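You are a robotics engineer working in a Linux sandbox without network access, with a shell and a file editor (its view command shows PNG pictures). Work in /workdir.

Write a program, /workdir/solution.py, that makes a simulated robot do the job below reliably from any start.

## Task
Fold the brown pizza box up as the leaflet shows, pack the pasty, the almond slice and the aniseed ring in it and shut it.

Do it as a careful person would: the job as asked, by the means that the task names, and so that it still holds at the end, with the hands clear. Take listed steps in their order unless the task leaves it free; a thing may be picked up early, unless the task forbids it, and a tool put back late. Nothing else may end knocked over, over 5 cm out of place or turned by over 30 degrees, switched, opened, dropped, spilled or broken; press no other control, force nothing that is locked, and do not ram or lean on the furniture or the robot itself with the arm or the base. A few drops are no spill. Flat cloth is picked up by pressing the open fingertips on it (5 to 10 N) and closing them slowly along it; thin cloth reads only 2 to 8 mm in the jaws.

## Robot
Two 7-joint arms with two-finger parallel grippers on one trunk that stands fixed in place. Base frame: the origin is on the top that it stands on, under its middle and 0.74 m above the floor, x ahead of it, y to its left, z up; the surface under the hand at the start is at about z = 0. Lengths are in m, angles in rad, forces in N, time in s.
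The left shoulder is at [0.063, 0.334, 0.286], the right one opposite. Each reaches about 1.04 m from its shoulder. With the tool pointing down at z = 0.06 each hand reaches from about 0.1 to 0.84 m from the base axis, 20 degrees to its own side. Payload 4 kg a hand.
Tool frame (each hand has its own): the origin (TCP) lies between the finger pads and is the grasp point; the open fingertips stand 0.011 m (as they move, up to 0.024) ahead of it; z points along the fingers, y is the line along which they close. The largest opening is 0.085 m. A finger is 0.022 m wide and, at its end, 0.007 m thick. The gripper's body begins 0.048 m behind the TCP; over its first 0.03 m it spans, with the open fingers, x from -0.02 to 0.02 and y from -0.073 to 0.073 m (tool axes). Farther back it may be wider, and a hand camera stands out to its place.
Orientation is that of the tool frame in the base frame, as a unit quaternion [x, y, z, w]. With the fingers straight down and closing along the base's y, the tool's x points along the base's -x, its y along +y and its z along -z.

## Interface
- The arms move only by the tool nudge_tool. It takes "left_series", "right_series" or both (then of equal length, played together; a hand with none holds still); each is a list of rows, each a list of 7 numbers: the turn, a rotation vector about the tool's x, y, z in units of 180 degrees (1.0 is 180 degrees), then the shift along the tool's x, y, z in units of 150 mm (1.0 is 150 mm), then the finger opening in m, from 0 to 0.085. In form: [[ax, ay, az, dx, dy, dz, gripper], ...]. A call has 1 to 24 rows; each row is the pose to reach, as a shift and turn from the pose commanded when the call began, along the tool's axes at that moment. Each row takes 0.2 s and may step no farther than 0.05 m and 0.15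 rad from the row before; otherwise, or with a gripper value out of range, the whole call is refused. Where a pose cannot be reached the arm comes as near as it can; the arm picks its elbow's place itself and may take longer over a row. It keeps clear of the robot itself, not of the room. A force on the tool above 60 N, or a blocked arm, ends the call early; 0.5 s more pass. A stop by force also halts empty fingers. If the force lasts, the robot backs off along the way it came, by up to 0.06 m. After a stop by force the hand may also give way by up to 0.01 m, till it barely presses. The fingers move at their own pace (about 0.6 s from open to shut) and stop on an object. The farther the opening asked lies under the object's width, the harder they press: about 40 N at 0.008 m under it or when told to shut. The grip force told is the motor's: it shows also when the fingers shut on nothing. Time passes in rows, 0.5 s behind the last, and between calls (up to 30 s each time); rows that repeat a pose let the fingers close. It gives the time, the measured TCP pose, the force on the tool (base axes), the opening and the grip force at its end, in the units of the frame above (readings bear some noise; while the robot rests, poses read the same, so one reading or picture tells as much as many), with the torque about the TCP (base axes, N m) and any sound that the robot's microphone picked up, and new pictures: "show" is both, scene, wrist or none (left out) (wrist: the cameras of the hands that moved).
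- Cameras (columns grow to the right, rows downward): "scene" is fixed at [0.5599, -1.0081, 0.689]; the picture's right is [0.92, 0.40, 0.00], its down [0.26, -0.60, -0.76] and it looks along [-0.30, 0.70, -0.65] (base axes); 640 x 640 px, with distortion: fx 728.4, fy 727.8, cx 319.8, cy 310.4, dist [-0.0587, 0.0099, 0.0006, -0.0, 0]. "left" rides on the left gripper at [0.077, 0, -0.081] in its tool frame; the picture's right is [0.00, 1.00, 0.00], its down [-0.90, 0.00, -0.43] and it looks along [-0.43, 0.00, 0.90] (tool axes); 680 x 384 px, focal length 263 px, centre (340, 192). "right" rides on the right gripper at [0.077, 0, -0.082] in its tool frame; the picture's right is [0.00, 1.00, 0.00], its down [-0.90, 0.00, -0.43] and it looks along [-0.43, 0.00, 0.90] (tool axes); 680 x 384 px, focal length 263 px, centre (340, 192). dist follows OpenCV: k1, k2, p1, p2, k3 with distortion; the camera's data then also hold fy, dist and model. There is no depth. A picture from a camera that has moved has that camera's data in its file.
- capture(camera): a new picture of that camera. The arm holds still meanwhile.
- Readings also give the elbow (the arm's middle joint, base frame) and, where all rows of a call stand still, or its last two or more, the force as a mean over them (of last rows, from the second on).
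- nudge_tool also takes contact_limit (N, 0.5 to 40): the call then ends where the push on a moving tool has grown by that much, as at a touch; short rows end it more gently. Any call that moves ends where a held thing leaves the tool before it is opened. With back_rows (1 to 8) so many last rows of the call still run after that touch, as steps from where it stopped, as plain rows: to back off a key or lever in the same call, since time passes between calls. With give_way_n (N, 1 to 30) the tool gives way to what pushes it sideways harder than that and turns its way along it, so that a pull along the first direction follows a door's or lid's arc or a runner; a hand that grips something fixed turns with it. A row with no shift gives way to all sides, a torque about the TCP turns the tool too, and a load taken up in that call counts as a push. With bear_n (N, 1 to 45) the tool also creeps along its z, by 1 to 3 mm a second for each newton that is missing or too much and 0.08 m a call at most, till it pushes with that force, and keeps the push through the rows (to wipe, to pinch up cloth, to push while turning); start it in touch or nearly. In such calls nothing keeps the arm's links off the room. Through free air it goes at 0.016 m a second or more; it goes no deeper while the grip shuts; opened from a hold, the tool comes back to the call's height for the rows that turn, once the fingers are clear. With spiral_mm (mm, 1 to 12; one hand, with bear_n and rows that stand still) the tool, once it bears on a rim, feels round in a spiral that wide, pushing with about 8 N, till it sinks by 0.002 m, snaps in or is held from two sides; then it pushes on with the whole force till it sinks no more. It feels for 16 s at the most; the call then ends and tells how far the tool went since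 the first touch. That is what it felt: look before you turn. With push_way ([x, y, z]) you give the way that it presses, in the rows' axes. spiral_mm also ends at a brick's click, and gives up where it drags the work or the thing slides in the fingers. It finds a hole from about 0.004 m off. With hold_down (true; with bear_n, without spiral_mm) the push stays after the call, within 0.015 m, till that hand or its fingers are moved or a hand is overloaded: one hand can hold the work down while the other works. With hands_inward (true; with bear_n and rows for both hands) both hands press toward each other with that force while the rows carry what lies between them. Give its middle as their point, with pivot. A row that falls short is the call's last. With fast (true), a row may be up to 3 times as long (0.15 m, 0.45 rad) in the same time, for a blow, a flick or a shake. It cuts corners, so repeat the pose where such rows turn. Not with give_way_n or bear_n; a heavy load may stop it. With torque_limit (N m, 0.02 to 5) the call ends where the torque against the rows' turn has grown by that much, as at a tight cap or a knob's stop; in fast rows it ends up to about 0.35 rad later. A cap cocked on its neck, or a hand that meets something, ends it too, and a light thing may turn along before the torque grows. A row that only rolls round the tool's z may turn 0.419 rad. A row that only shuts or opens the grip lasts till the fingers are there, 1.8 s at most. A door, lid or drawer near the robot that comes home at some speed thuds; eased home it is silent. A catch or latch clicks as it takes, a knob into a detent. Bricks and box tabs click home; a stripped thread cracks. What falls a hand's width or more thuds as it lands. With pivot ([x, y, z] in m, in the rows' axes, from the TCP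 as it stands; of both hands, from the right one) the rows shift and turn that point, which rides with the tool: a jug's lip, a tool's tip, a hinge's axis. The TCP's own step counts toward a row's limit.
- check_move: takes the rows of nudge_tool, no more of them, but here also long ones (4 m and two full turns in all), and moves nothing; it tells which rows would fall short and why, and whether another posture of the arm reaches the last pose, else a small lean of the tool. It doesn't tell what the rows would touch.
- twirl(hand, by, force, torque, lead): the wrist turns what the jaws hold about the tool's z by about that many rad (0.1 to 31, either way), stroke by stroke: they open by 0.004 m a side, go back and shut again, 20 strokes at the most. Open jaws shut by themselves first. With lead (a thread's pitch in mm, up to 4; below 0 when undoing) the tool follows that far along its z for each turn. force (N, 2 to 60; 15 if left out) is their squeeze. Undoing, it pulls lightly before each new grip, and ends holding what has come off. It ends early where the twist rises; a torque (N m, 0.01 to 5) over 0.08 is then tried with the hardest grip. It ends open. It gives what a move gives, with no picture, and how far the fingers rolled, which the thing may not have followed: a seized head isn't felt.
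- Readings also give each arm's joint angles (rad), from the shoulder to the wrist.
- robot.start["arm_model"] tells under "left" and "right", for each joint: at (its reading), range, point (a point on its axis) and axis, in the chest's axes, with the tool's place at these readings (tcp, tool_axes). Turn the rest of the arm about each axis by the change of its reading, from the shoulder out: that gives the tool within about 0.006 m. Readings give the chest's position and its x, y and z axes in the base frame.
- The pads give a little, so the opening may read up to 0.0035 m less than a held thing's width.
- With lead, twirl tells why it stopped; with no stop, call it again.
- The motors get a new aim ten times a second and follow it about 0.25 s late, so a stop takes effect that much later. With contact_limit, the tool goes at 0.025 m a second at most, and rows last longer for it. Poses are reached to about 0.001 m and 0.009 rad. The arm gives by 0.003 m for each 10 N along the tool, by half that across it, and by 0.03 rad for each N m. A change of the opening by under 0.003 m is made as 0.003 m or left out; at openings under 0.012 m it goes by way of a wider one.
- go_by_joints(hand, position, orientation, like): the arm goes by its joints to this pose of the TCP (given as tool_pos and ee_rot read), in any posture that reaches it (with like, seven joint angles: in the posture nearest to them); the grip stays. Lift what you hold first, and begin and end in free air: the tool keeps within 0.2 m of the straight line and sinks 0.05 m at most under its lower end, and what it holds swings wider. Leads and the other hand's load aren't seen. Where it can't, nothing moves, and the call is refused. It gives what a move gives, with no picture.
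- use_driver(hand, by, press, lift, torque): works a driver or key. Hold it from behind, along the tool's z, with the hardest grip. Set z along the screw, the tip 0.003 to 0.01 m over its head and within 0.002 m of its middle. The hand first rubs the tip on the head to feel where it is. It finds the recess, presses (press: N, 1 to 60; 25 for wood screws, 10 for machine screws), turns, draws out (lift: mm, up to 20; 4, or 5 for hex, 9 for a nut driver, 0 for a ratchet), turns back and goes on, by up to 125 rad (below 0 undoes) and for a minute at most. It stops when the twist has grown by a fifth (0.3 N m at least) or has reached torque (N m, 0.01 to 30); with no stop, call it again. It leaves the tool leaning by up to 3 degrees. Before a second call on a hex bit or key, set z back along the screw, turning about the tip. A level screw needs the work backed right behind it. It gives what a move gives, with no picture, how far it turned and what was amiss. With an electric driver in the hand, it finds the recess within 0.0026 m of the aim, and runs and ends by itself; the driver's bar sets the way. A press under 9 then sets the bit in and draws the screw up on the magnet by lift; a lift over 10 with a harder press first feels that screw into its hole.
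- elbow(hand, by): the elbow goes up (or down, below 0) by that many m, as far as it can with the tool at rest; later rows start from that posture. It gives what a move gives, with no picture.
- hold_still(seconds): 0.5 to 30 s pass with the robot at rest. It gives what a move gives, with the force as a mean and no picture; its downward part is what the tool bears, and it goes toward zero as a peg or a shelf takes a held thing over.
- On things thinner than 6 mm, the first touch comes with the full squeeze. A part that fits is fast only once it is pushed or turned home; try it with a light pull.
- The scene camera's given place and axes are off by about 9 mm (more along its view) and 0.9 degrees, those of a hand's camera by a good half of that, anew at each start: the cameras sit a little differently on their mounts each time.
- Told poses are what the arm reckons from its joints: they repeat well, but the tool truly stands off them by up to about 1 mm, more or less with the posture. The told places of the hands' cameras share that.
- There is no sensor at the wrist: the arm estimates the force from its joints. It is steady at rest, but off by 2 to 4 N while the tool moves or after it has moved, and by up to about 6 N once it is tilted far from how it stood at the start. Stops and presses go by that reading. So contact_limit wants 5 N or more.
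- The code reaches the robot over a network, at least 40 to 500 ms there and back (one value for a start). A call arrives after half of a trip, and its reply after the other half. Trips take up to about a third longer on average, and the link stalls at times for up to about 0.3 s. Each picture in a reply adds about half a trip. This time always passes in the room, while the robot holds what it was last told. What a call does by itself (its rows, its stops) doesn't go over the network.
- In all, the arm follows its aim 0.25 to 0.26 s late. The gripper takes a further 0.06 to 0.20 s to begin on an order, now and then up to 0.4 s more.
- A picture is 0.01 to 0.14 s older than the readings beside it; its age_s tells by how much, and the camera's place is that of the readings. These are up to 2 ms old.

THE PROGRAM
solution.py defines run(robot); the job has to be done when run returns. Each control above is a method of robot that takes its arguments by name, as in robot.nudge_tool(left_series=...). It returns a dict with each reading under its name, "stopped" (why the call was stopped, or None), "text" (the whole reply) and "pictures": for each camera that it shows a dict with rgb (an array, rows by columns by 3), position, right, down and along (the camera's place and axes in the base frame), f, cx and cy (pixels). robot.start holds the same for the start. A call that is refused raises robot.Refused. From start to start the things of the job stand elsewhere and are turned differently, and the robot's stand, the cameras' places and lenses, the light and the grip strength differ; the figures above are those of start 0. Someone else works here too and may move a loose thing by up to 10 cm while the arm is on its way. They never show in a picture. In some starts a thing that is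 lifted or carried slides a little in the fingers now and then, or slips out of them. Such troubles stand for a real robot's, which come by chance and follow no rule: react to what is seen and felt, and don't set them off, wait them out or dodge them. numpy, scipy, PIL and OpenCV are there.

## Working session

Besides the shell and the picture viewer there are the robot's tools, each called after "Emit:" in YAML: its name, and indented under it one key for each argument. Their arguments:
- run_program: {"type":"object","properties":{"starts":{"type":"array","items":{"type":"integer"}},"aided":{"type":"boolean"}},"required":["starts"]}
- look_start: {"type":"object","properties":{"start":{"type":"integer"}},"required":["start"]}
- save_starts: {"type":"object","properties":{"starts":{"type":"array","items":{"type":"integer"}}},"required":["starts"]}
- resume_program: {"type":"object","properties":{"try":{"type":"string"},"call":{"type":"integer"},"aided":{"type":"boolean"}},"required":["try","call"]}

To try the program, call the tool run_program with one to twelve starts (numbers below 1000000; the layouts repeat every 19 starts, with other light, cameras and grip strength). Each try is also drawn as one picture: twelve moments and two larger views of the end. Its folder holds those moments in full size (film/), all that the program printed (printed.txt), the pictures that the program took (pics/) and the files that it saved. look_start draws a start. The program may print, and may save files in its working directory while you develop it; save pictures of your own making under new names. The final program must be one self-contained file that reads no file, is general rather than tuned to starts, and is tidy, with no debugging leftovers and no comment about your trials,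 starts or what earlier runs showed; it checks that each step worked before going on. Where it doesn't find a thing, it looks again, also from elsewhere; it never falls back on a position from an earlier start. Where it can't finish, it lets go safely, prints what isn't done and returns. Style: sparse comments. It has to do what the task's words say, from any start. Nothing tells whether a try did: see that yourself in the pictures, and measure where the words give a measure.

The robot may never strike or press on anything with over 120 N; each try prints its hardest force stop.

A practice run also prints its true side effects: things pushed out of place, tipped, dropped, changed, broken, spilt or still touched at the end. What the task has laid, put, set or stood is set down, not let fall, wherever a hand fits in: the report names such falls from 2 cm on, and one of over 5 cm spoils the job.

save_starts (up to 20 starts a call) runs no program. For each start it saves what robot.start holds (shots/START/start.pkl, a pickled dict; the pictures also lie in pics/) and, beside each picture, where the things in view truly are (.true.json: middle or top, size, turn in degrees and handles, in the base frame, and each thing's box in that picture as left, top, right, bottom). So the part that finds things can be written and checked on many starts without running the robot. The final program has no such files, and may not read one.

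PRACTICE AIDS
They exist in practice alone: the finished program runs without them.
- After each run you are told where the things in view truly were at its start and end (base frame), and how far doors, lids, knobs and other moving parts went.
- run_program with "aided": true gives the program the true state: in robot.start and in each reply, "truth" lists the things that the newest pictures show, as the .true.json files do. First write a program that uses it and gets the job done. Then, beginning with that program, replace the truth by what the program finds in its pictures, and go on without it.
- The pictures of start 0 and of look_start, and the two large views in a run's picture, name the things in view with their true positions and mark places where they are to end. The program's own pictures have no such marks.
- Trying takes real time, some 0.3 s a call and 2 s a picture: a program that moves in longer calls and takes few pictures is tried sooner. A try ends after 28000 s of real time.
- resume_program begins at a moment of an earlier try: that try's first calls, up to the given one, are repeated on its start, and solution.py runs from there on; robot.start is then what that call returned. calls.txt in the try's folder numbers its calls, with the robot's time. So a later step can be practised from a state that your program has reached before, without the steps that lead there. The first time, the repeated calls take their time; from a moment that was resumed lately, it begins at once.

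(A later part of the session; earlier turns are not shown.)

Emit:
run_program:
  starts: [38,39,40,42,45,46,52,53,56,49,41,54]
  aided: true

```text
start 38: the program ran to its end; ended at 1137 s after 462 calls; force stops 0; side effects: none; picture: runs/061_start38/film.png
truly, at the start (base frame, m): brown pizza box middle [0.263, -0.376, 0.002], turned 23.0 degrees; pasty middle [0.459, -0.542, 0.023], turned -28.0 degrees; brown pizza box inside top [0.262, -0.375, 0.003], turned 23.0 degrees; almond slice middle [0.499, -0.469, 0.023], turned -28.0 degrees; aniseed ring middle [0.539, -0.394, 0.022], turned -28.0 degrees; brown pizza box leaflet middle [0.42, -0.046, 0.133], turned -32.0 degrees; baking board middle [0.499, -0.469, 0.006], turned -28.0 degrees; brown pizza box right front ear middle [0.404, -0.438, 0.002], turned to 0.0 degrees (shut 90.0, open 0.0); brown pizza box inner wall middle [0.324, -0.519, 0.002], turned to 0.0 degrees (shut 90.0, open 0.0); brown pizza box wall top middle [0.315, -0.499, 0.002], turned to 0.0 degrees (shut 90.0, open 0.0); brown pizza box front wall middle [0.306, -0.478, 0.002], turned to -0.0 degrees (shut 90.0, open 0.0); brown pizza box right side middle [0.36, -0.335, 0.002], turned to 0.0 degrees (shut 90.0, open 0.0); brown pizza box right lid wing middle [0.265, -0.137, 0.002], turned to 0.0 degrees (shut 90.0, open 0.0); brown pizza box right back ear middle [0.316, -0.234, 0.002], turned to 0.0 degrees (shut 90.0, open 0.0); brown pizza box left front ear middle [0.21, -0.52, 0.002], turned to 0.0 degrees (shut 90.0, open 0.0); brown pizza box left side middle [0.166, -0.418, 0.002], turned to 0.0 degrees (shut 90.0, open 0.0)
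truly, at the end (base frame, m): brown pizza box inside top [0.358, -0.274, 0.003], turned 63.0 degrees; brown pizza box leaflet middle [0.42, -0.046, 0.133], turned -32.0 degrees; brown pizza box wall top middle [0.439, -0.315, 0.039], turned to 93.1 degrees (shut 90.0, open 0.0); brown pizza box left lid wing middle [0.321, -0.348, 0.023], turned to 87.0 degrees (shut 90.0, open 0.0); brown pizza box left side middle [0.321, -0.353, 0.021], turned to 89.6 degrees (shut 90.0, open 0.0); brown pizza box lid middle [0.356, -0.273, 0.037], turned to 91.0 degrees (shut 90.0, open 0.0); brown pizza box front wall middle [0.442, -0.316, 0.021], turned to 89.2 degrees (shut 90.0, open 0.0); brown pizza box lid flap middle [0.432, -0.311, 0.02], turned to 93.8 degrees (shut 90.0, open 0.0); baking board middle [0.499, -0.468, 0.006], turned -28.0 degrees; brown pizza box back wall middle [0.278, -0.234, 0.021], turned to 90.6 degrees (shut 90.0, open 0.0); brown pizza box right side middle [0.398, -0.198, 0.021], turned to 89.6 degrees (shut 90.0, open 0.0)
truly, parts that move: brown pizza box right front ear turns from 90 (shut) to 0 (open) degrees: 0 at the start, -69.8 to 142 on the way, 89.5 at the end; brown pizza box inner wall turns from 90 (shut) to 0 (open) degrees: 0 at the start, 0 to 109.3 on the way, 85.8 at the end; brown pizza box wall top turns from 90 (shut) to 0 (open) degrees: 0 at the start, 0 to 93.4 on the way, 93.1 at the end; brown pizza box front wall turns from 90 (shut) to 0 (open) degrees: -0 at the start, -0 to 90.7 on the way, 89.2 at the end; brown pizza box right side turns from 90 (shut) to 0 (open) degrees: 0 at the start, 0 to 157.8 on the way, 89.6 at the end; brown pizza box right lid wing turns from 90 (shut) to 0 (open) degrees: 0 at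 the start, 0 to 103.4 on the way, 86.7 at the end; brown pizza box right back ear turns from 90 (shut) to 0 (open) degrees: 0 at the start, -69.8 to 144.9 on the way, 89.2 at the end; brown pizza box left front ear turns from 90 (shut) to 0 (open) degrees: 0 at the start, -71.8 to 145.5 on the way, 89.5 at the end

start 39: the program ran to its end; ended at 1042 s after 486 calls; force stops 0; side effects: none; picture: runs/061_start39/film.png
truly, at the start (base frame, m): brown pizza box middle [0.345, -0.419, 0.002], turned 17.0 degrees; pasty middle [0.609, -0.513, 0.023], turned 137.0 degrees; brown pizza box inside top [0.344, -0.417, 0.003], turned 17.0 degrees; almond slice middle [0.553, -0.574, 0.023], turned 137.0 degrees; aniseed ring middle [0.495, -0.637, 0.022], turned 137.0 degrees; brown pizza box leaflet middle [0.563, -0.186, 0.133], turned -50.0 degrees; baking board middle [0.553, -0.574, 0.006], turned 137.0 degrees; brown pizza box right front ear middle [0.478, -0.494, 0.002], turned to 0.0 degrees (shut 90.0, open 0.0); brown pizza box inner wall middle [0.391, -0.567, 0.002], turned to 0.0 degrees (shut 90.0, open 0.0); brown pizza box wall top middle [0.384, -0.546, 0.002], turned to 0.0 degrees (shut 90.0, open 0.0); brown pizza box front wall middle [0.377, -0.525, 0.002], turned to -0.0 degrees (shut 90.0, open 0.0); brown pizza box right lid wing middle [0.372, -0.181, 0.002], turned to 0.0 degrees (shut 90.0, open 0.0); brown pizza box right side middle [0.446, -0.387, 0.002], turned to 0.0 degrees (shut 90.0, open 0.0); brown pizza box left front ear middle [0.277, -0.557, 0.002], turned to 0.0 degrees (shut 90.0, open 0.0); brown pizza box right back ear middle [0.413, -0.283, 0.002], turned to 0.0 degrees (shut 90.0, open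 0.0); brown pizza box lid flap middle [0.251, -0.116, 0.002], turned to 0.0 degrees (shut 90.0, open 0.0)
truly, at the end (base frame, m): brown pizza box middle [0.333, -0.36, 0.002], turned 82.0 degrees; brown pizza box inside top [0.331, -0.36, 0.003], turned 82.0 degrees; brown pizza box left lid wing middle [0.32, -0.442, 0.023], turned to 87.0 degrees (shut 90.0, open 0.0); brown pizza box left side middle [0.321, -0.446, 0.021], turned to 89.7 degrees (shut 90.0, open 0.0); brown pizza box lid middle [0.328, -0.359, 0.038], turned to 90.7 degrees (shut 90.0, open 0.0); brown pizza box wall top middle [0.42, -0.372, 0.04], turned to 87.4 degrees (shut 90.0, open 0.0); brown pizza box lid flap middle [0.412, -0.371, 0.021], turned to 94.2 degrees (shut 90.0, open 0.0); brown pizza box inner wall middle [0.417, -0.371, 0.021], turned to 91.6 degrees (shut 90.0, open 0.0); brown pizza box front wall middle [0.424, -0.372, 0.021], turned to 89.2 degrees (shut 90.0, open 0.0); brown pizza box back wall middle [0.242, -0.348, 0.021], turned to 90.6 degrees (shut 90.0, open 0.0); brown pizza box right side middle [0.344, -0.274, 0.021], turned to 89.7 degrees (shut 90.0, open 0.0); baking board middle [0.553, -0.574, 0.006], turned 137.0 degrees
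truly, parts that move: brown pizza box right front ear turns from 90 (shut) to 0 (open) degrees: 0 at the start, -66.3 to 142.6 on the way, 89.5 at the end; brown pizza box inner wall turns from 90 (shut) to 0 (open) degrees: 0 at the start, 0 to 108.7 on the way, 91.6 at the end; brown pizza box wall top turns from 90 (shut) to 0 (open) degrees: 0 at the start, 0 to 90.8 on the way, 87.4 at the end; brown pizza box front wall turns from 90 (shut) to 0 (open) degrees: -0 at the start, -0 to 90.7 on the way, 89.2 at the end; brown pizza box right lid wing turns from 90 (shut) to 0 (open) degrees: 0 at the start, 0 to 108.5 on the way, 86.8 at the end; brown pizza box right side turns from 90 (shut) to 0 (open) degrees: 0 at the start, 0 to 156.9 on the way, 89.7 at the end; brown pizza box left front ear turns from 90 (shut) to 0 (open) degrees: 0 at the start, -68.4 to 144.8 on the way, 89.5 at the end; brown pizza box right back ear turns from 90 (shut) to 0 (open) degrees: 0 at the start, -66.3 to 146.2 on the way, 89 at the end

start 40: the program ran to its end; ended at 1028 s after 477 calls; force stops 0; side effects: none; picture: runs/061_start40/film.png
truly, at the start (base frame, m): brown pizza box middle [0.301, -0.355, 0.002], turned 60.0 degrees; pasty middle [0.693, -0.457, 0.023], turned 125.0 degrees; brown pizza box inside top [0.3, -0.354, 0.003], turned 60.0 degrees; almond slice middle [0.624, -0.505, 0.023], turned 125.0 degrees; aniseed ring middle [0.555, -0.553, 0.022], turned 125.0 degrees; brown pizza box leaflet middle [0.495, -0.156, 0.133], turned -54.0 degrees; brown pizza box left front ear middle [0.346, -0.502, 0.002], turned to 0.0 degrees (shut 90.0, open 0.0); brown pizza box inner wall middle [0.436, -0.432, 0.002], turned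 to 0.0 degrees (shut 90.0, open 0.0); brown pizza box wall top middle [0.417, -0.421, 0.002], turned to 0.0 degrees (shut 90.0, open 0.0); brown pizza box front wall middle [0.397, -0.41, 0.002], turned to -0.0 degrees (shut 90.0, open 0.0); baking board middle [0.624, -0.505, 0.006], turned 125.0 degrees; brown pizza box left side middle [0.249, -0.447, 0.002], turned to 0.0 degrees (shut 90.0, open 0.0); brown pizza box right front ear middle [0.45, -0.319, 0.002], turned to 0.0 degrees (shut 90.0, open 0.0); brown pizza box right side middle [0.354, -0.263, 0.002], turned to 0.0 degrees (shut 90.0, open 0.0); brown pizza box right back ear middle [0.258, -0.209, 0.002], turned to 0.0 degrees (shut 90.0, open 0.0)
truly, at the end (base frame, m): brown pizza box middle [0.346, -0.417, 0.002], turned -72.0 degrees; brown pizza box inside top [0.348, -0.417, 0.003], turned -72.0 degrees; brown pizza box lid middle [0.351, -0.416, 0.037], turned to 90.9 degrees (shut 90.0, open 0.0); brown pizza box wall top middle [0.262, -0.445, 0.04], turned to 87.1 degrees (shut 90.0, open 0.0); brown pizza box right lid wing middle [0.374, -0.496, 0.023], turned to 86.9 degrees (shut 90.0, open 0.0); brown pizza box right side middle [0.373, -0.5, 0.021], turned to 89.4 degrees (shut 90.0, open 0.0); brown pizza box inner wall middle [0.266, -0.443, 0.021], turned to 91.8 degrees (shut 90.0, open 0.0); brown pizza box lid flap middle [0.27, -0.442, 0.02], turned to 94.3 degrees (shut 90.0, open 0.0); brown pizza box front wall middle [0.259, -0.446, 0.021], turned to 89.2 degrees (shut 90.0, open 0.0); brown pizza box back wall middle [0.433, -0.389, 0.021], turned to 90.6 degrees (shut 90.0, open 0.0); brown pizza box left side middle [0.32, -0.335, 0.021], turned to 89.5 degrees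 (shut 90.0, open 0.0); brown pizza box leaflet middle [0.495, -0.156, 0.133], turned -54.0 degrees
truly, parts that move: brown pizza box left front ear turns from 90 (shut) to 0 (open) degrees: 0 at the start, -63.5 to 146.8 on the way, 89.5 at the end; brown pizza box inner wall turns from 90 (shut) to 0 (open) degrees: 0 at the start, 0 to 108.9 on the way, 91.8 at the end; brown pizza box wall top turns from 90 (shut) to 0 (open) degrees: 0 at the start, 0 to 89.7 on the way, 87.1 at the end; brown pizza box front wall turns from 90 (shut) to 0 (open) degrees: -0 at the start, -0 to 90.8 on the way, 89.2 at the end; brown pizza box left side turns from 90 (shut) to 0 (open) degrees: 0 at the start, 0 to 155.9 on the way, 89.5 at the end; brown pizza box right front ear turns from 90 (shut) to 0 (open) degrees: 0 at the start, -72.5 to 144.7 on the way, 89.5 at the end; brown pizza box right side turns from 90 (shut) to 0 (open) degrees: 0 at the start, 0 to 158.7 on the way, 89.4 at the end; brown pizza box right back ear turns from 90 (shut) to 0 (open) degrees: 0 at the start, -72.5 to 145.6 on the way, 89.1 at the end

start 42: the program ran to its end; ended at 1089 s after 443 calls; force stops 0; side effects: none; picture: runs/061_start42/film.png
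truly, at the start (base frame, m): brown pizza box middle [0.279, -0.443, 0.002], turned 69.0 degrees; pasty middle [0.542, -0.549, 0.023], turned 134.0 degrees; almond slice middle [0.482, -0.607, 0.023], turned 134.0 degrees; aniseed ring middle [0.421, -0.666, 0.022], turned 134.0 degrees; baking board middle [0.482, -0.607, 0.006], turned 134.0 degrees; brown pizza box leaflet middle [0.562, -0.206, 0.133], turned -54.0 degrees; brown pizza box inner wall middle [0.424, -0.498, 0.002], turned to 0.0 degrees (shut 90.0, open 0.0); brown pizza box left front ear middle [0.346, -0.581, 0.002], turned to 0.0 degrees (shut 90.0, open 0.0); brown pizza box wall top middle [0.404, -0.49, 0.002], turned to 0.0 degrees (shut 90.0, open 0.0); brown pizza box front wall middle [0.383, -0.482, 0.002], turned to -0.0 degrees (shut 90.0, open 0.0); brown pizza box right front ear middle [0.421, -0.384, 0.002], turned to 0.0 degrees (shut 90.0, open 0.0); brown pizza box left side middle [0.242, -0.542, 0.002], turned to 0.0 degrees (shut 90.0, open 0.0); brown pizza box right side middle [0.317, -0.344, 0.002], turned to 0.0 degrees (shut 90.0, open 0.0); brown pizza box left back ear middle [0.139, -0.502, 0.002], turned to 0.0 degrees (shut 90.0, open 0.0)
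truly, at the end (base frame, m): brown pizza box inside top [0.341, -0.339, 0.003], turned 87.0 degrees; brown pizza box left lid wing middle [0.336, -0.422, 0.023], turned to 87.0 degrees (shut 90.0, open 0.0); brown pizza box left side middle [0.338, -0.426, 0.021], turned to 89.8 degrees (shut 90.0, open 0.0); brown pizza box lid middle [0.338, -0.339, 0.037], turned to 90.9 degrees (shut 90.0, open 0.0); brown pizza box wall top middle [0.431, -0.345, 0.04], turned to 88.1 degrees (shut 90.0, open 0.0); brown pizza box lid flap middle [0.422, -0.344, 0.02], turned to 95.0 degrees (shut 90.0, open 0.0); brown pizza box inner wall middle [0.427, -0.344, 0.021], turned to 90.8 degrees (shut 90.0, open 0.0); brown pizza box back wall middle [0.251, -0.334, 0.021], turned to 90.6 degrees (shut 90.0, open 0.0); baking board middle [0.482, -0.607, 0.006], turned 134.0 degrees; brown pizza box front wall middle [0.434, -0.345, 0.021], turned to 89.2 degrees (shut 90.0, open 0.0); brown pizza box right lid wing middle [0.345, -0.257, 0.023], turned to 87.0 degrees (shut 90.0, open 0.0); brown pizza box right side middle [0.347, -0.253, 0.021], turned to 89.7 degrees (shut 90.0, open 0.0)
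truly, parts that move: brown pizza box inner wall turns from 90 (shut) to 0 (open) degrees: 0 at the start, 0 to 108.6 on the way, 90.8 at the end; brown pizza box left front ear turns from 90 (shut) to 0 (open) degrees: 0 at the start, -68.8 to 147.5 on the way, 89.5 at the end; brown pizza box wall top turns from 90 (shut) to 0 (open) degrees: 0 at the start, 0 to 91.9 on the way, 88.1 at the end; brown pizza box front wall turns from 90 (shut) to 0 (open) degrees: -0 at the start, -0 to 90.1 on the way, 89.2 at the end; brown pizza box right front ear turns from 90 (shut) to 0 (open) degrees: 0 at the start, -69.5 to 142.8 on the way, 89.5 at the end; brown pizza box left side turns from 90 (shut) to 0 (open) degrees: 0 at the start, 0 to 157.5 on the way, 89.8 at the end; brown pizza box right side turns from 90 (shut) to 0 (open) degrees: 0 at the start, 0 to 157.7 on the way, 89.7 at the end; brown pizza box left back ear turns from 90 (shut) to 0 (open) degrees: 0 at the start, -68.7 to 146.9 on the way, 90 at the end

start 45: the program ran to its end; ended at 997 s after 470 calls; force stops 0; side effects: none; picture: runs/061_start45/film.png
truly, at the start (base frame, m): brown pizza box middle [0.275, -0.311, 0.002], turned 42.0 degrees; pasty middle [0.37, -0.621, 0.023], turned -44.0 degrees; brown pizza box inside top [0.274, -0.31, 0.003], turned 42.0 degrees; almond slice middle [0.428, -0.561, 0.023], turned -44.0 degrees; aniseed ring middle [0.488, -0.5, 0.022], turned -44.0 degrees; brown pizza box leaflet middle [0.46, -0.114, 0.133], turned -61.0 degrees; brown pizza box right back ear middle [0.279, -0.159, 0.002], turned to 0.0 degrees (shut 90.0, open 0.0); brown pizza box right lid wing middle [0.199, -0.085, 0.002], turned to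 0.0 degrees (shut 90.0, open 0.0); brown pizza box right side middle [0.353, -0.24, 0.002], turned to 0.0 degrees (shut 90.0, open 0.0); brown pizza box back wall middle [0.2, -0.23, 0.002], turned to -0.0 degrees (shut 90.0, open 0.0); brown pizza box lid middle [0.129, -0.151, 0.002], turned to 0.0 degrees (shut 90.0, open 0.0); brown pizza box right front ear middle [0.428, -0.323, 0.002], turned to 0.0 degrees (shut 90.0, open 0.0); brown pizza box left front ear middle [0.272, -0.465, 0.002], turned to 0.0 degrees (shut 90.0, open 0.0); brown pizza box lid flap middle [0.061, -0.077, 0.002], turned to 0.0 degrees (shut 90.0, open 0.0); brown pizza box left side middle [0.197, -0.383, 0.002], turned to 0.0 degrees (shut 90.0, open 0.0); baking board middle [0.428, -0.561, 0.006], turned -44.0 degrees
truly, at the end (base frame, m): brown pizza box middle [0.318, -0.449, 0.002], turned -41.0 degrees; brown pizza box inside top [0.319, -0.447, 0.003], turned -41.0 degrees; brown pizza box wall top middle [0.26, -0.515, 0.039], turned to 93.0 degrees (shut 90.0, open 0.0); brown pizza box front wall middle [0.257, -0.518, 0.021], turned to 89.2 degrees (shut 90.0, open 0.0); brown pizza box inner wall middle [0.262, -0.512, 0.021], turned to 86.0 degrees (shut 90.0, open 0.0); brown pizza box leaflet middle [0.46, -0.114, 0.133], turned -61.0 degrees; brown pizza box lid middle [0.321, -0.445, 0.036], turned to 91.6 degrees (shut 90.0, open 0.0); brown pizza box right lid wing middle [0.382, -0.501, 0.022], turned to 86.9 degrees (shut 90.0, open 0.0); brown pizza box right side middle [0.383, -0.505, 0.021], turned to 89.3 degrees (shut 90.0, open 0.0); brown pizza box left side middle [0.252, -0.392, 0.021], turned to 89.7 degrees (shut 90.0, open 0.0)
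truly, parts that move: brown pizza box right back ear turns from 90 (shut) to 0 (open) degrees: 0 at the start, -69.4 to 142.2 on the way, 85.3 at the end; brown pizza box right lid wing turns from 90 (shut) to 0 (open) degrees: 0 at the start, 0 to 99.3 on the way, 86.9 at the end; brown pizza box right side turns from 90 (shut) to 0 (open) degrees: 0 at the start, 0 to 157.7 on the way, 89.3 at the end; brown pizza box back wall turns from 90 (shut) to 0 (open) degrees: -0 at the start, -0.1 to 90.8 on the way, 90.6 at the end; brown pizza box lid turns from 90 (shut) to 0 (open) degrees: 0 at the start, -0.4 to 91.6 on the way, 91.6 at the end; brown pizza box right front ear turns from 90 (shut) to 0 (open) degrees: 0 at the start, -69.4 to 146.8 on the way, 89.5 at the end; brown pizza box left front ear turns from 90 (shut) to 0 (open) degrees: 0 at the start, -70.5 to 144.5 on the way, 89.5 at the end; brown pizza box lid flap turns from 90 (shut) to 0 (open) degrees: 0 at the start, -0.9 to 163 on the way, 92 at the end

start 46: the program ran to its end; ended at 1020 s after 476 calls; force stops 0; side effects: none; picture: runs/061_start46/film.png
truly, at the start (base frame, m): brown pizza box middle [0.294, -0.369, 0.002], turned 44.0 degrees; pasty middle [0.387, -0.618, 0.023], turned -46.0 degrees; brown pizza box inside top [0.293, -0.368, 0.003], turned 44.0 degrees; almond slice middle [0.447, -0.56, 0.023], turned -46.0 degrees; aniseed ring middle [0.509, -0.502, 0.022], turned -46.0 degrees; baking board middle [0.447, -0.56, 0.006], turned -46.0 degrees; brown pizza box inner wall middle [0.402, -0.481, 0.002], turned to 0.0 degrees (shut 90.0, open 0.0); brown pizza box wall top middle [0.387, -0.465, 0.002], turned to 0.0 degrees (shut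 90.0, open 0.0); brown pizza box front wall middle [0.371, -0.449, 0.002], turned to -0.0 degrees (shut 90.0, open 0.0); brown pizza box right front ear middle [0.448, -0.377, 0.002], turned to 0.0 degrees (shut 90.0, open 0.0); brown pizza box left front ear middle [0.296, -0.523, 0.002], turned to 0.0 degrees (shut 90.0, open 0.0); brown pizza box leaflet middle [0.339, -0.033, 0.133], turned -33.0 degrees; brown pizza box right side middle [0.37, -0.296, 0.002], turned to 0.0 degrees (shut 90.0, open 0.0); brown pizza box left side middle [0.218, -0.443, 0.002], turned to 0.0 degrees (shut 90.0, open 0.0); brown pizza box back wall middle [0.217, -0.29, 0.002], turned to -0.0 degrees (shut 90.0, open 0.0); brown pizza box right back ear middle [0.294, -0.217, 0.002], turned to 0.0 degrees (shut 90.0, open 0.0)
truly, at the end (base frame, m): brown pizza box middle [0.43, -0.358, 0.002], turned 117.0 degrees; brown pizza box inside top [0.428, -0.358, 0.003], turned 117.0 degrees; brown pizza box leaflet middle [0.339, -0.033, 0.133], turned -33.0 degrees; brown pizza box lid middle [0.426, -0.36, 0.037], turned to 91.0 degrees (shut 90.0, open 0.0); brown pizza box back wall middle [0.348, -0.399, 0.021], turned to 90.6 degrees (shut 90.0, open 0.0); brown pizza box left lid wing middle [0.465, -0.432, 0.023], turned to 87.0 degrees (shut 90.0, open 0.0); brown pizza box left side middle [0.469, -0.435, 0.021], turned to 89.6 degrees (shut 90.0, open 0.0); baking board middle [0.447, -0.56, 0.006], turned -46.0 degrees; brown pizza box wall top middle [0.509, -0.317, 0.04], turned to 90.2 degrees (shut 90.0, open 0.0); brown pizza box right side middle [0.39, -0.28, 0.021], turned to 89.7 degrees (shut 90.0, open 0.0); brown pizza box inner wall middle [0.505, -0.319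, 0.021], turned to 88.7 degrees (shut 90.0, open 0.0); brown pizza box front wall middle [0.512, -0.316, 0.021], turned to 89.2 degrees (shut 90.0, open 0.0)
truly, parts that move: brown pizza box inner wall turns from 90 (shut) to 0 (open) degrees: 0 at the start, 0 to 109.2 on the way, 88.7 at the end; brown pizza box wall top turns from 90 (shut) to 0 (open) degrees: 0 at the start, 0 to 94.3 on the way, 90.2 at the end; brown pizza box front wall turns from 90 (shut) to 0 (open) degrees: -0 at the start, -0 to 90.7 on the way, 89.2 at the end; brown pizza box right front ear turns from 90 (shut) to 0 (open) degrees: 0 at the start, -70.5 to 143.6 on the way, 89.5 at the end; brown pizza box left front ear turns from 90 (shut) to 0 (open) degrees: 0 at the start, -68.2 to 146 on the way, 89.5 at the end; brown pizza box right side turns from 90 (shut) to 0 (open) degrees: 0 at the start, 0 to 158.1 on the way, 89.7 at the end; brown pizza box left side turns from 90 (shut) to 0 (open) degrees: 0 at the start, 0 to 157.4 on the way, 89.6 at the end; brown pizza box back wall turns from 90 (shut) to 0 (open) degrees: -0 at the start, -1.1 to 90.8 on the way, 90.6 at the end

start 52: the program ran to its end; ended at 1278 s after 492 calls; force stops 0; side effects: none; picture: runs/061_start52/film.png
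truly, at the start (base frame, m): brown pizza box middle [0.269, -0.413, 0.002], turned 25.0 degrees; pasty middle [0.454, -0.612, 0.023], turned -34.0 degrees; brown pizza box inside top [0.269, -0.411, 0.003], turned 25.0 degrees; almond slice middle [0.501, -0.543, 0.023], turned -34.0 degrees; aniseed ring middle [0.548, -0.472, 0.022], turned -34.0 degrees; brown pizza box leaflet middle [0.518, -0.118, 0.133], turned -34.0 degrees; brown pizza box wall top middle [0.326, -0.533, 0.002], turned to 0.0 degrees (shut 90.0, open 0.0); brown pizza box inner wall middle [0.335, -0.553, 0.002], turned to 0.0 degrees (shut 90.0, open 0.0); brown pizza box front wall middle [0.316, -0.513, 0.002], turned to -0.0 degrees (shut 90.0, open 0.0); brown pizza box right front ear middle [0.412, -0.469, 0.002], turned to 0.0 degrees (shut 90.0, open 0.0); brown pizza box left front ear middle [0.221, -0.559, 0.002], turned to 0.0 degrees (shut 90.0, open 0.0); baking board middle [0.501, -0.543, 0.006], turned -34.0 degrees; brown pizza box right side middle [0.365, -0.368, 0.002], turned to 0.0 degrees (shut 90.0, open 0.0); brown pizza box left side middle [0.174, -0.458, 0.002], turned to 0.0 degrees (shut 90.0, open 0.0); brown pizza box back wall middle [0.222, -0.312, 0.002], turned to -0.0 degrees (shut 90.0, open 0.0); brown pizza box right back ear middle [0.318, -0.268, 0.002], turned to 0.0 degrees (shut 90.0, open 0.0)
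truly, at the end (base frame, m): brown pizza box middle [0.351, -0.383, 0.002], turned -62.0 degrees; brown pizza box inside top [0.352, -0.382, 0.003], turned -62.0 degrees; brown pizza box wall top middle [0.273, -0.425, 0.04], turned to 86.7 degrees (shut 90.0, open 0.0); brown pizza box right lid wing middle [0.392, -0.454, 0.023], turned to 87.0 degrees (shut 90.0, open 0.0); brown pizza box right side middle [0.392, -0.459, 0.021], turned to 89.5 degrees (shut 90.0, open 0.0); brown pizza box lid middle [0.355, -0.381, 0.037], turned to 90.9 degrees (shut 90.0, open 0.0); brown pizza box inner wall middle [0.276, -0.423, 0.021], turned to 92.2 degrees (shut 90.0, open 0.0); brown pizza box front wall middle [0.27, -0.427, 0.021], turned to 89.2 degrees (shut 90.0, open 0.0); brown pizza box lid flap middle [0.28, -0.421, 0.02], turned to 94.2 degrees (shut 90.0, open 0.0); brown pizza box back wall middle [0.431, -0.339, 0.021], turned to 90.6 degrees (shut 90.0, open 0.0); baking board middle [0.509, -0.533, 0.006], turned -34.0 degrees; brown pizza box left side middle [0.309, -0.307, 0.021], turned to 89.5 degrees (shut 90.0, open 0.0); brown pizza box leaflet middle [0.518, -0.118, 0.133], turned -34.0 degrees
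truly, parts that move: brown pizza box wall top turns from 90 (shut) to 0 (open) degrees: 0 at the start, 0 to 90.4 on the way, 86.7 at the end; brown pizza box inner wall turns from 90 (shut) to 0 (open) degrees: 0 at the start, 0 to 108.5 on the way, 92.2 at the end; brown pizza box front wall turns from 90 (shut) to 0 (open) degrees: -0 at the start, -0 to 90.7 on the way, 89.2 at the end; brown pizza box right front ear turns from 90 (shut) to 0 (open) degrees: 0 at the start, -73.1 to 143.4 on the way, 89.5 at the end; brown pizza box left front ear turns from 90 (shut) to 0 (open) degrees: 0 at the start, -69 to 145.4 on the way, 89.5 at the end; brown pizza box right side turns from 90 (shut) to 0 (open) degrees: 0 at the start, 0 to 158.8 on the way, 89.5 at the end; brown pizza box left side turns from 90 (shut) to 0 (open) degrees: 0 at the start, 0 to 157.5 on the way, 89.5 at the end; brown pizza box back wall turns from 90 (shut) to 0 (open) degrees: -0 at the start, -0.2 to 90.9 on the way, 90.6 at the end

start 53: the program ran to its end; ended at 960 s after 405 calls; force stops 0; side effects: none; picture: runs/061_start53/film.png
truly, at the start (base frame, m): brown pizza box middle [0.306, -0.419, 0.002], turned 51.0 degrees; pasty middle [0.619, -0.518, 0.023], turned 136.0 degrees; brown pizza box inside top [0.305, -0.418, 0.003], turned 51.0 degrees; almond slice middle [0.56, -0.577, 0.023], turned 136.0 degrees; aniseed ring middle [0.5, -0.638, 0.022], turned 136.0 degrees; brown pizza box leaflet middle [0.468, -0.113, 0.133], turned -52.0 degrees; brown pizza box wall top middle [0.41, -0.502, 0.002], turned to 0.0 degrees (shut 90.0, open 0.0); brown pizza box inner wall middle [0.427, -0.516, 0.002], turned to 0.0 degrees (shut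 90.0, open 0.0); brown pizza box front wall middle [0.393, -0.488, 0.002], turned to -0.0 degrees (shut 90.0, open 0.0); brown pizza box right front ear middle [0.459, -0.407, 0.002], turned to 0.0 degrees (shut 90.0, open 0.0); baking board middle [0.56, -0.577, 0.006], turned 136.0 degrees; brown pizza box left front ear middle [0.328, -0.571, 0.002], turned to 0.0 degrees (shut 90.0, open 0.0); brown pizza box right side middle [0.372, -0.337, 0.002], turned to 0.0 degrees (shut 90.0, open 0.0); brown pizza box left side middle [0.24, -0.502, 0.002], turned to 0.0 degrees (shut 90.0, open 0.0); brown pizza box right lid wing middle [0.195, -0.207, 0.002], turned to 0.0 degrees (shut 90.0, open 0.0); brown pizza box right back ear middle [0.286, -0.268, 0.002], turned to 0.0 degrees (shut 90.0, open 0.0)
truly, at the end (base frame, m): brown pizza box middle [0.267, -0.479, 0.002], turned 4.0 degrees; pasty middle [0.619, -0.518, 0.023], turned 136.0 degrees; brown pizza box inside top [0.266, -0.478, 0.003], turned 4.0 degrees; almond slice middle [0.56, -0.577, 0.023], turned 136.0 degrees; aniseed ring middle [0.5, -0.638, 0.022], turned 136.0 degrees; brown pizza box right side middle [0.353, -0.474, 0.021], turned to 89.3 degrees (shut 90.0, open 0.0); brown pizza box right back ear middle [0.325, -0.385, 0.021], turned to 83.5 degrees (shut 90.0, open 0.0); brown pizza box inner wall middle [0.273, -0.575, 0.043], turned to 71.4 degrees (shut 90.0, open 0.0); brown pizza box right front ear middle [0.336, -0.565, 0.021], turned to 86.2 degrees (shut 90.0, open 0.0); brown pizza box wall top middle [0.274, -0.594, 0.035], turned to 41.2 degrees (shut 90.0, open 0.0); brown pizza box front wall middle [0.273, -0.582, 0.017], turned to 52.4 degrees (shut 90.0, open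 0.0); brown pizza box back wall middle [0.259, -0.369, 0.002], turned to 0.3 degrees (shut 90.0, open 0.0); brown pizza box left back ear middle [0.195, -0.393, 0.021], turned to 83.3 degrees (shut 90.0, open 0.0); brown pizza box leaflet middle [0.468, -0.113, 0.133], turned -52.0 degrees; brown pizza box left side middle [0.18, -0.485, 0.021], turned to 89.0 degrees (shut 90.0, open 0.0); brown pizza box left front ear middle [0.209, -0.573, 0.021], turned to 86.0 degrees (shut 90.0, open 0.0)
truly, parts that move: brown pizza box wall top turns from 90 (shut) to 0 (open) degrees: 0 at the start, 0 to 73.1 on the way, 41.2 at the end; brown pizza box inner wall turns from 90 (shut) to 0 (open) degrees: 0 at the start, 0 to 120.4 on the way, 71.4 at the end; brown pizza box front wall turns from 90 (shut) to 0 (open) degrees: -0 at the start, -0 to 90.7 on the way, 52.4 at the end; brown pizza box right front ear turns from 90 (shut) to 0 (open) degrees: 0 at the start, -71.6 to 147.7 on the way, 86.2 at the end; brown pizza box left front ear turns from 90 (shut) to 0 (open) degrees: 0 at the start, -68 to 144.8 on the way, 86 at the end; brown pizza box right side turns from 90 (shut) to 0 (open) degrees: 0 at the start, 0 to 158.4 on the way, 89.3 at the end; brown pizza box left side turns from 90 (shut) to 0 (open) degrees: 0 at the start, 0 to 157.3 on the way, 89 at the end; brown pizza box right lid wing turns from 90 (shut) to 0 (open) degrees: 0 at the start, 0 to 0.2 on the way, 0.2 at the end
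Stopped: could not roll in the front wall. Not done: fold the box, pack the pastries, shut the box.

start 56: the program ran to its end; ended at 1034 s after 466 calls; force stops 0; side effects: none; picture: runs/061_start56/film.png
truly, at the start (base frame, m): brown pizza box middle [0.278, -0.421, 0.002], turned 44.0 degrees; pasty middle [0.636, -0.512, 0.023], turned 115.0 degrees; brown pizza box inside top [0.277, -0.419, 0.003], turned 44.0 degrees; almond slice middle [0.56, -0.546, 0.023], turned 115.0 degrees; aniseed ring middle [0.482, -0.582, 0.022], turned 115.0 degrees; brown pizza box inner wall middle [0.385, -0.533, 0.002], turned to 0.0 degrees (shut 90.0, open 0.0); brown pizza box wall top middle [0.37, -0.517, 0.002], turned to 0.0 degrees (shut 90.0, open 0.0); brown pizza box front wall middle [0.354, -0.501, 0.002], turned to -0.0 degrees (shut 90.0, open 0.0); brown pizza box leaflet middle [0.444, -0.128, 0.133], turned -59.0 degrees; brown pizza box right front ear middle [0.431, -0.429, 0.002], turned to 0.0 degrees (shut 90.0, open 0.0); brown pizza box left front ear middle [0.278, -0.574, 0.002], turned to 0.0 degrees (shut 90.0, open 0.0); baking board middle [0.56, -0.546, 0.006], turned 115.0 degrees; brown pizza box right side middle [0.354, -0.348, 0.002], turned to 0.0 degrees (shut 90.0, open 0.0); brown pizza box left side middle [0.201, -0.494, 0.002], turned to 0.0 degrees (shut 90.0, open 0.0); brown pizza box back wall middle [0.201, -0.341, 0.002], turned to -0.0 degrees (shut 90.0, open 0.0); brown pizza box right back ear middle [0.278, -0.268, 0.002], turned to 0.0 degrees (shut 90.0, open 0.0)
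truly, at the end (base frame, m): brown pizza box inside top [0.292, -0.39, 0.003], turned 66.0 degrees; brown pizza box wall top middle [0.374, -0.427, 0.04], turned to 89.0 degrees (shut 90.0, open 0.0); brown pizza box lid middle [0.289, -0.389, 0.038], turned to 90.7 degrees (shut 90.0, open 0.0); brown pizza box lid flap middle [0.366, -0.423, 0.021], turned to 95.5 degrees (shut 90.0, open 0.0); brown pizza box front wall middle [0.377, -0.428, 0.021], turned to 89.2 degrees (shut 90.0, open 0.0); brown pizza box left lid wing middle [0.258, -0.466, 0.023], turned to 86.9 degrees (shut 90.0, open 0.0); brown pizza box left side middle [0.258, -0.47, 0.021], turned to 89.5 degrees (shut 90.0, open 0.0); brown pizza box right side middle [0.328, -0.312, 0.021], turned to 89.7 degrees (shut 90.0, open 0.0); brown pizza box back wall middle [0.21, -0.354, 0.021], turned to 90.6 degrees (shut 90.0, open 0.0); brown pizza box leaflet middle [0.444, -0.128, 0.133], turned -59.0 degrees; baking board middle [0.56, -0.546, 0.006], turned 115.0 degrees
truly, parts that move: brown pizza box inner wall turns from 90 (shut) to 0 (open) degrees: 0 at the start, 0 to 108.9 on the way, 89.9 at the end; brown pizza box wall top turns from 90 (shut) to 0 (open) degrees: 0 at the start, 0 to 90.7 on the way, 89 at the end; brown pizza box front wall turns from 90 (shut) to 0 (open) degrees: -0 at the start, -0 to 90.7 on the way, 89.2 at the end; brown pizza box right front ear turns from 90 (shut) to 0 (open) degrees: 0 at the start, -73.1 to 145.2 on the way, 89.5 at the end; brown pizza box left front ear turns from 90 (shut) to 0 (open) degrees: 0 at the start, -69.8 to 145.8 on the way, 89.5 at the end; brown pizza box right side turns from 90 (shut) to 0 (open) degrees: 0 at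 the start, 0 to 158.8 on the way, 89.7 at the end; brown pizza box left side turns from 90 (shut) to 0 (open) degrees: 0 at the start, 0 to 157.8 on the way, 89.5 at the end; brown pizza box back wall turns from 90 (shut) to 0 (open) degrees: -0 at the start, -0.2 to 90.8 on the way, 90.6 at the end

start 49: the program ran to its end; ended at 935 s after 448 calls; force stops 0; side effects: none; picture: runs/061_start49/film.png
truly, at the start (base frame, m): brown pizza box middle [0.263, -0.429, 0.002], turned 18.0 degrees; pasty middle [0.458, -0.672, 0.023], turned -24.0 degrees; brown pizza box inside top [0.263, -0.427, 0.003], turned 18.0 degrees; almond slice middle [0.492, -0.596, 0.023], turned -24.0 degrees; aniseed ring middle [0.526, -0.518, 0.022], turned -24.0 degrees; brown pizza box right front ear middle [0.397, -0.503, 0.002], turned to 0.0 degrees (shut 90.0, open 0.0); baking board middle [0.492, -0.596, 0.006], turned -24.0 degrees; brown pizza box leaflet middle [0.573, -0.255, 0.133], turned -39.0 degrees; brown pizza box right side middle [0.364, -0.397, 0.002], turned to 0.0 degrees (shut 90.0, open 0.0); brown pizza box front wall middle [0.296, -0.534, 0.002], turned to -0.0 degrees (shut 90.0, open 0.0); brown pizza box wall top middle [0.303, -0.556, 0.002], turned to 0.0 degrees (shut 90.0, open 0.0); brown pizza box inner wall middle [0.31, -0.577, 0.002], turned to 0.0 degrees (shut 90.0, open 0.0); brown pizza box right back ear middle [0.33, -0.292, 0.002], turned to 0.0 degrees (shut 90.0, open 0.0); brown pizza box left front ear middle [0.196, -0.567, 0.002], turned to 0.0 degrees (shut 90.0, open 0.0); brown pizza box back wall middle [0.23, -0.323, 0.002], turned to -0.0 degrees (shut 90.0, open 0.0); brown pizza box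 left side middle [0.162, -0.46, 0.002], turned to 0.0 degrees (shut 90.0, open 0.0)
truly, at the end (base frame, m): brown pizza box inside top [0.359, -0.39, 0.003], turned 89.0 degrees; brown pizza box lid middle [0.356, -0.39, 0.037], turned to 90.9 degrees (shut 90.0, open 0.0); brown pizza box wall top middle [0.449, -0.392, 0.04], turned to 86.2 degrees (shut 90.0, open 0.0); brown pizza box left lid wing middle [0.356, -0.472, 0.023], turned to 87.1 degrees (shut 90.0, open 0.0); brown pizza box left side middle [0.358, -0.476, 0.021], turned to 90.0 degrees (shut 90.0, open 0.0); brown pizza box inner wall middle [0.445, -0.392, 0.021], turned to 92.7 degrees (shut 90.0, open 0.0); brown pizza box lid flap middle [0.44, -0.391, 0.02], turned to 94.5 degrees (shut 90.0, open 0.0); brown pizza box front wall middle [0.452, -0.392, 0.021], turned to 89.2 degrees (shut 90.0, open 0.0); brown pizza box back wall middle [0.269, -0.388, 0.021], turned to 90.6 degrees (shut 90.0, open 0.0); brown pizza box right lid wing middle [0.36, -0.307, 0.023], turned to 87.0 degrees (shut 90.0, open 0.0); brown pizza box right side middle [0.362, -0.303, 0.021], turned to 89.7 degrees (shut 90.0, open 0.0); brown pizza box leaflet middle [0.573, -0.255, 0.133], turned -39.0 degrees; baking board middle [0.492, -0.596, 0.006], turned -24.0 degrees
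truly, parts that move: brown pizza box right front ear turns from 90 (shut) to 0 (open) degrees: 0 at the start, -61.7 to 142.4 on the way, 89.5 at the end; brown pizza box right side turns from 90 (shut) to 0 (open) degrees: 0 at the start, 0 to 155.5 on the way, 89.7 at the end; brown pizza box front wall turns from 90 (shut) to 0 (open) degrees: -0 at the start, -0 to 90.9 on the way, 89.2 at the end; brown pizza box wall top turns from 90 (shut) to 0 (open) degrees: 0 at the start, 0 to 89.3 on the way, 86.2 at the end; brown pizza box inner wall turns from 90 (shut) to 0 (open) degrees: 0 at the start, 0 to 109.6 on the way, 92.7 at the end; brown pizza box right back ear turns from 90 (shut) to 0 (open) degrees: 0 at the start, -61.7 to 145.7 on the way, 88.8 at the end; brown pizza box left front ear turns from 90 (shut) to 0 (open) degrees: 0 at the start, -68.1 to 142 on the way, 89.5 at the end; brown pizza box back wall turns from 90 (shut) to 0 (open) degrees: -0 at the start, -0 to 90.8 on the way, 90.6 at the end

start 41: the program ran to its end; ended at 1075 s after 468 calls; force stops 0; side effects: none; picture: runs/061_start41/film.png
truly, at the start (base frame, m): brown pizza box middle [0.291, -0.461, 0.002], turned 33.0 degrees; pasty middle [0.532, -0.587, 0.023], turned -30.0 degrees; brown pizza box inside top [0.29, -0.46, 0.003], turned 33.0 degrees; almond slice middle [0.573, -0.514, 0.023], turned -30.0 degrees; aniseed ring middle [0.615, -0.44, 0.022], turned -30.0 degrees; brown pizza box leaflet middle [0.451, -0.109, 0.133], turned -34.0 degrees; brown pizza box right front ear middle [0.44, -0.498, 0.002], turned to 0.0 degrees (shut 90.0, open 0.0); brown pizza box wall top middle [0.363, -0.573, 0.002], turned to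 0.0 degrees (shut 90.0, open 0.0); brown pizza box front wall middle [0.351, -0.555, 0.002], turned to -0.0 degrees (shut 90.0, open 0.0); brown pizza box inner wall middle [0.375, -0.592, 0.002], turned to 0.0 degrees (shut 90.0, open 0.0); brown pizza box right side middle [0.38, -0.404, 0.002], turned to 0.0 degrees (shut 90.0, open 0.0); baking board middle [0.573, -0.514, 0.006], turned -30.0 degrees; brown pizza box left front ear middle [0.263, -0.612, 0.002], turned to 0.0 degrees (shut 90.0, open 0.0); brown pizza box left side middle [0.202, -0.519, 0.002], turned to 0.0 degrees (shut 90.0, open 0.0); brown pizza box right back ear middle [0.32, -0.312, 0.002], turned to 0.0 degrees (shut 90.0, open 0.0); brown pizza box back wall middle [0.231, -0.368, 0.002], turned to -0.0 degrees (shut 90.0, open 0.0)
truly, at the end (base frame, m): brown pizza box inside top [0.354, -0.398, 0.003], turned -69.0 degrees; brown pizza box lid middle [0.356, -0.397, 0.037], turned to 90.8 degrees (shut 90.0, open 0.0); brown pizza box wall top middle [0.269, -0.43, 0.04], turned to 87.3 degrees (shut 90.0, open 0.0); brown pizza box right lid wing middle [0.384, -0.475, 0.023], turned to 86.9 degrees (shut 90.0, open 0.0); brown pizza box right side middle [0.383, -0.479, 0.021], turned to 89.5 degrees (shut 90.0, open 0.0); brown pizza box inner wall middle [0.273, -0.428, 0.021], turned to 91.6 degrees (shut 90.0, open 0.0); brown pizza box front wall middle [0.266, -0.431, 0.021], turned to 89.2 degrees (shut 90.0, open 0.0); brown pizza box back wall middle [0.438, -0.366, 0.021], turned to 90.6 degrees (shut 90.0, open 0.0); brown pizza box left side middle [0.321, -0.317, 0.021], turned to 89.5 degrees (shut 90.0, open 0.0); brown pizza box leaflet middle [0.451, -0.109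, 0.133], turned -34.0 degrees; baking board middle [0.573, -0.514, 0.006], turned -30.0 degrees
truly, parts that move: brown pizza box right front ear turns from 90 (shut) to 0 (open) degrees: 0 at the start, -72.2 to 145 on the way, 89.5 at the end; brown pizza box wall top turns from 90 (shut) to 0 (open) degrees: 0 at the start, 0 to 91.2 on the way, 87.3 at the end; brown pizza box front wall turns from 90 (shut) to 0 (open) degrees: -0 at the start, -0 to 90.7 on the way, 89.2 at the end; brown pizza box inner wall turns from 90 (shut) to 0 (open) degrees: 0 at the start, 0 to 109.1 on the way, 91.6 at the end; brown pizza box right side turns from 90 (shut) to 0 (open) degrees: 0 at the start, 0 to 158.6 on the way, 89.5 at the end; brown pizza box left front ear turns from 90 (shut) to 0 (open) degrees: 0 at the start, -68.4 to 146 on the way, 89.5 at the end; brown pizza box left side turns from 90 (shut) to 0 (open) degrees: 0 at the start, 0 to 157.4 on the way, 89.5 at the end; brown pizza box right back ear turns from 90 (shut) to 0 (open) degrees: 0 at the start, -72.1 to 147.9 on the way, 89.2 at the end

start 54: the program ran to its end; ended at 1894 s after 710 calls; force stops 0; side effects: none; picture: runs/061_start54/film.png
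truly, at the start (base frame, m): brown pizza box middle [0.189, -0.168, 0.002], turned 20.0 degrees; brown pizza box inside top [0.188, -0.166, 0.003], turned 20.0 degrees; almond slice middle [0.331, -0.462, 0.023], turned -41.0 degrees; aniseed ring middle [0.386, -0.398, 0.022], turned -41.0 degrees; brown pizza box leaflet middle [0.442, -0.05, 0.133], turned -55.0 degrees; brown pizza box right back ear middle [0.25, -0.029, 0.002], turned to 0.0 degrees (shut 90.0, open 0.0); brown pizza box right side middle [0.288, -0.132, 0.002], turned to 0.0 degrees (shut 90.0, open 0.0); baking board middle [0.331, -0.462, 0.006], turned -41.0 degrees; brown pizza box right front ear middle [0.326, -0.237, 0.002], turned to 0.0 degrees (shut 90.0, open 0.0); brown pizza box right lid wing middle [0.205, 0.071, 0.002], turned to 0.0 degrees (shut 90.0, open 0.0); brown pizza box back wall middle [0.151, -0.064, 0.002], turned to -0.0 degrees (shut 90.0, open 0.0); brown pizza box lid middle [0.115, 0.036, 0.002], turned to 0.0 degrees (shut 90.0, open 0.0); brown pizza box front wall middle [0.226, -0.272, 0.002], turned to -0.0 degrees (shut 90.0, open 0.0); brown pizza box wall top middle [0.234, -0.293, 0.002], turned to 0.0 degrees (shut 90.0, open 0.0); brown pizza box inner wall middle [0.241, -0.314, 0.002], turned to 0.0 degrees (shut 90.0, open 0.0); brown pizza box left back ear middle [0.052, -0.1, 0.002], turned to 0.0 degrees (shut 90.0, open 0.0)
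truly, at the end (base frame, m): brown pizza box inside top [0.252, -0.249, 0.003], turned -51.0 degrees; brown pizza box leaflet middle [0.442, -0.05, 0.133], turned -55.0 degrees; baking board middle [0.331, -0.462, 0.006], turned -41.0 degrees; brown pizza box right side middle [0.305, -0.318, 0.021], turned to 89.6 degrees (shut 90.0, open 0.0); brown pizza box right lid wing middle [0.304, -0.313, 0.022], turned to 87.0 degrees (shut 90.0, open 0.0); brown pizza box wall top middle [0.181, -0.306, 0.04], turned to 84.6 degrees (shut 90.0, open 0.0); brown pizza box lid middle [0.254, -0.248, 0.036], turned to 91.6 degrees (shut 90.0, open 0.0); brown pizza box right back ear middle [0.36, -0.245, 0.02], turned to 90.0 degrees (shut 90.0, open 0.0); brown pizza box inner wall middle [0.184, -0.304, 0.022], turned to 94.2 degrees (shut 90.0, open 0.0); brown pizza box front wall middle [0.179, -0.308, 0.021], turned to 89.2 degrees (shut 90.0, open 0.0); brown pizza box lid flap middle [0.188, -0.301, 0.018], turned to 94.1 degrees (shut 90.0, open 0.0); brown pizza box left lid wing middle [0.2, -0.185, 0.022], turned to 87.0 degrees (shut 90.0, open 0.0); brown pizza box left side middle [0.196, -0.183, 0.021], turned to 89.7 degrees (shut 90.0, open 0.0); brown pizza box back wall middle [0.321, -0.193, 0.021], turned to 90.6 degrees (shut 90.0, open 0.0)
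truly, parts that move: brown pizza box right back ear turns from 90 (shut) to 0 (open) degrees: 0 at the start, -72.9 to 146.2 on the way, 90 at the end; brown pizza box right side turns from 90 (shut) to 0 (open) degrees: 0 at the start, 0 to 158.8 on the way, 89.6 at the end; brown pizza box right front ear turns from 90 (shut) to 0 (open) degrees: 0 at the start, -73 to 144.2 on the way, 89.5 at the end; brown pizza box right lid wing turns from 90 (shut) to 0 (open) degrees: 0 at the start, 0 to 104.8 on the way, 87 at the end; brown pizza box back wall turns from 90 (shut) to 0 (open) degrees: -0 at the start, -0.7 to 90.7 on the way, 90.6 at the end; brown pizza box lid turns from 90 (shut) to 0 (open) degrees: 0 at the start, -0.4 to 91.6 on the way, 91.6 at the end; brown pizza box front wall turns from 90 (shut) to 0 (open) degrees: -0 at the start, -0 to 90.7 on the way, 89.2 at the end; brown pizza box wall top turns from 90 (shut) to 0 (open) degrees: 0 at the start, 0 to 87.5 on the way, 84.6 at the end
```

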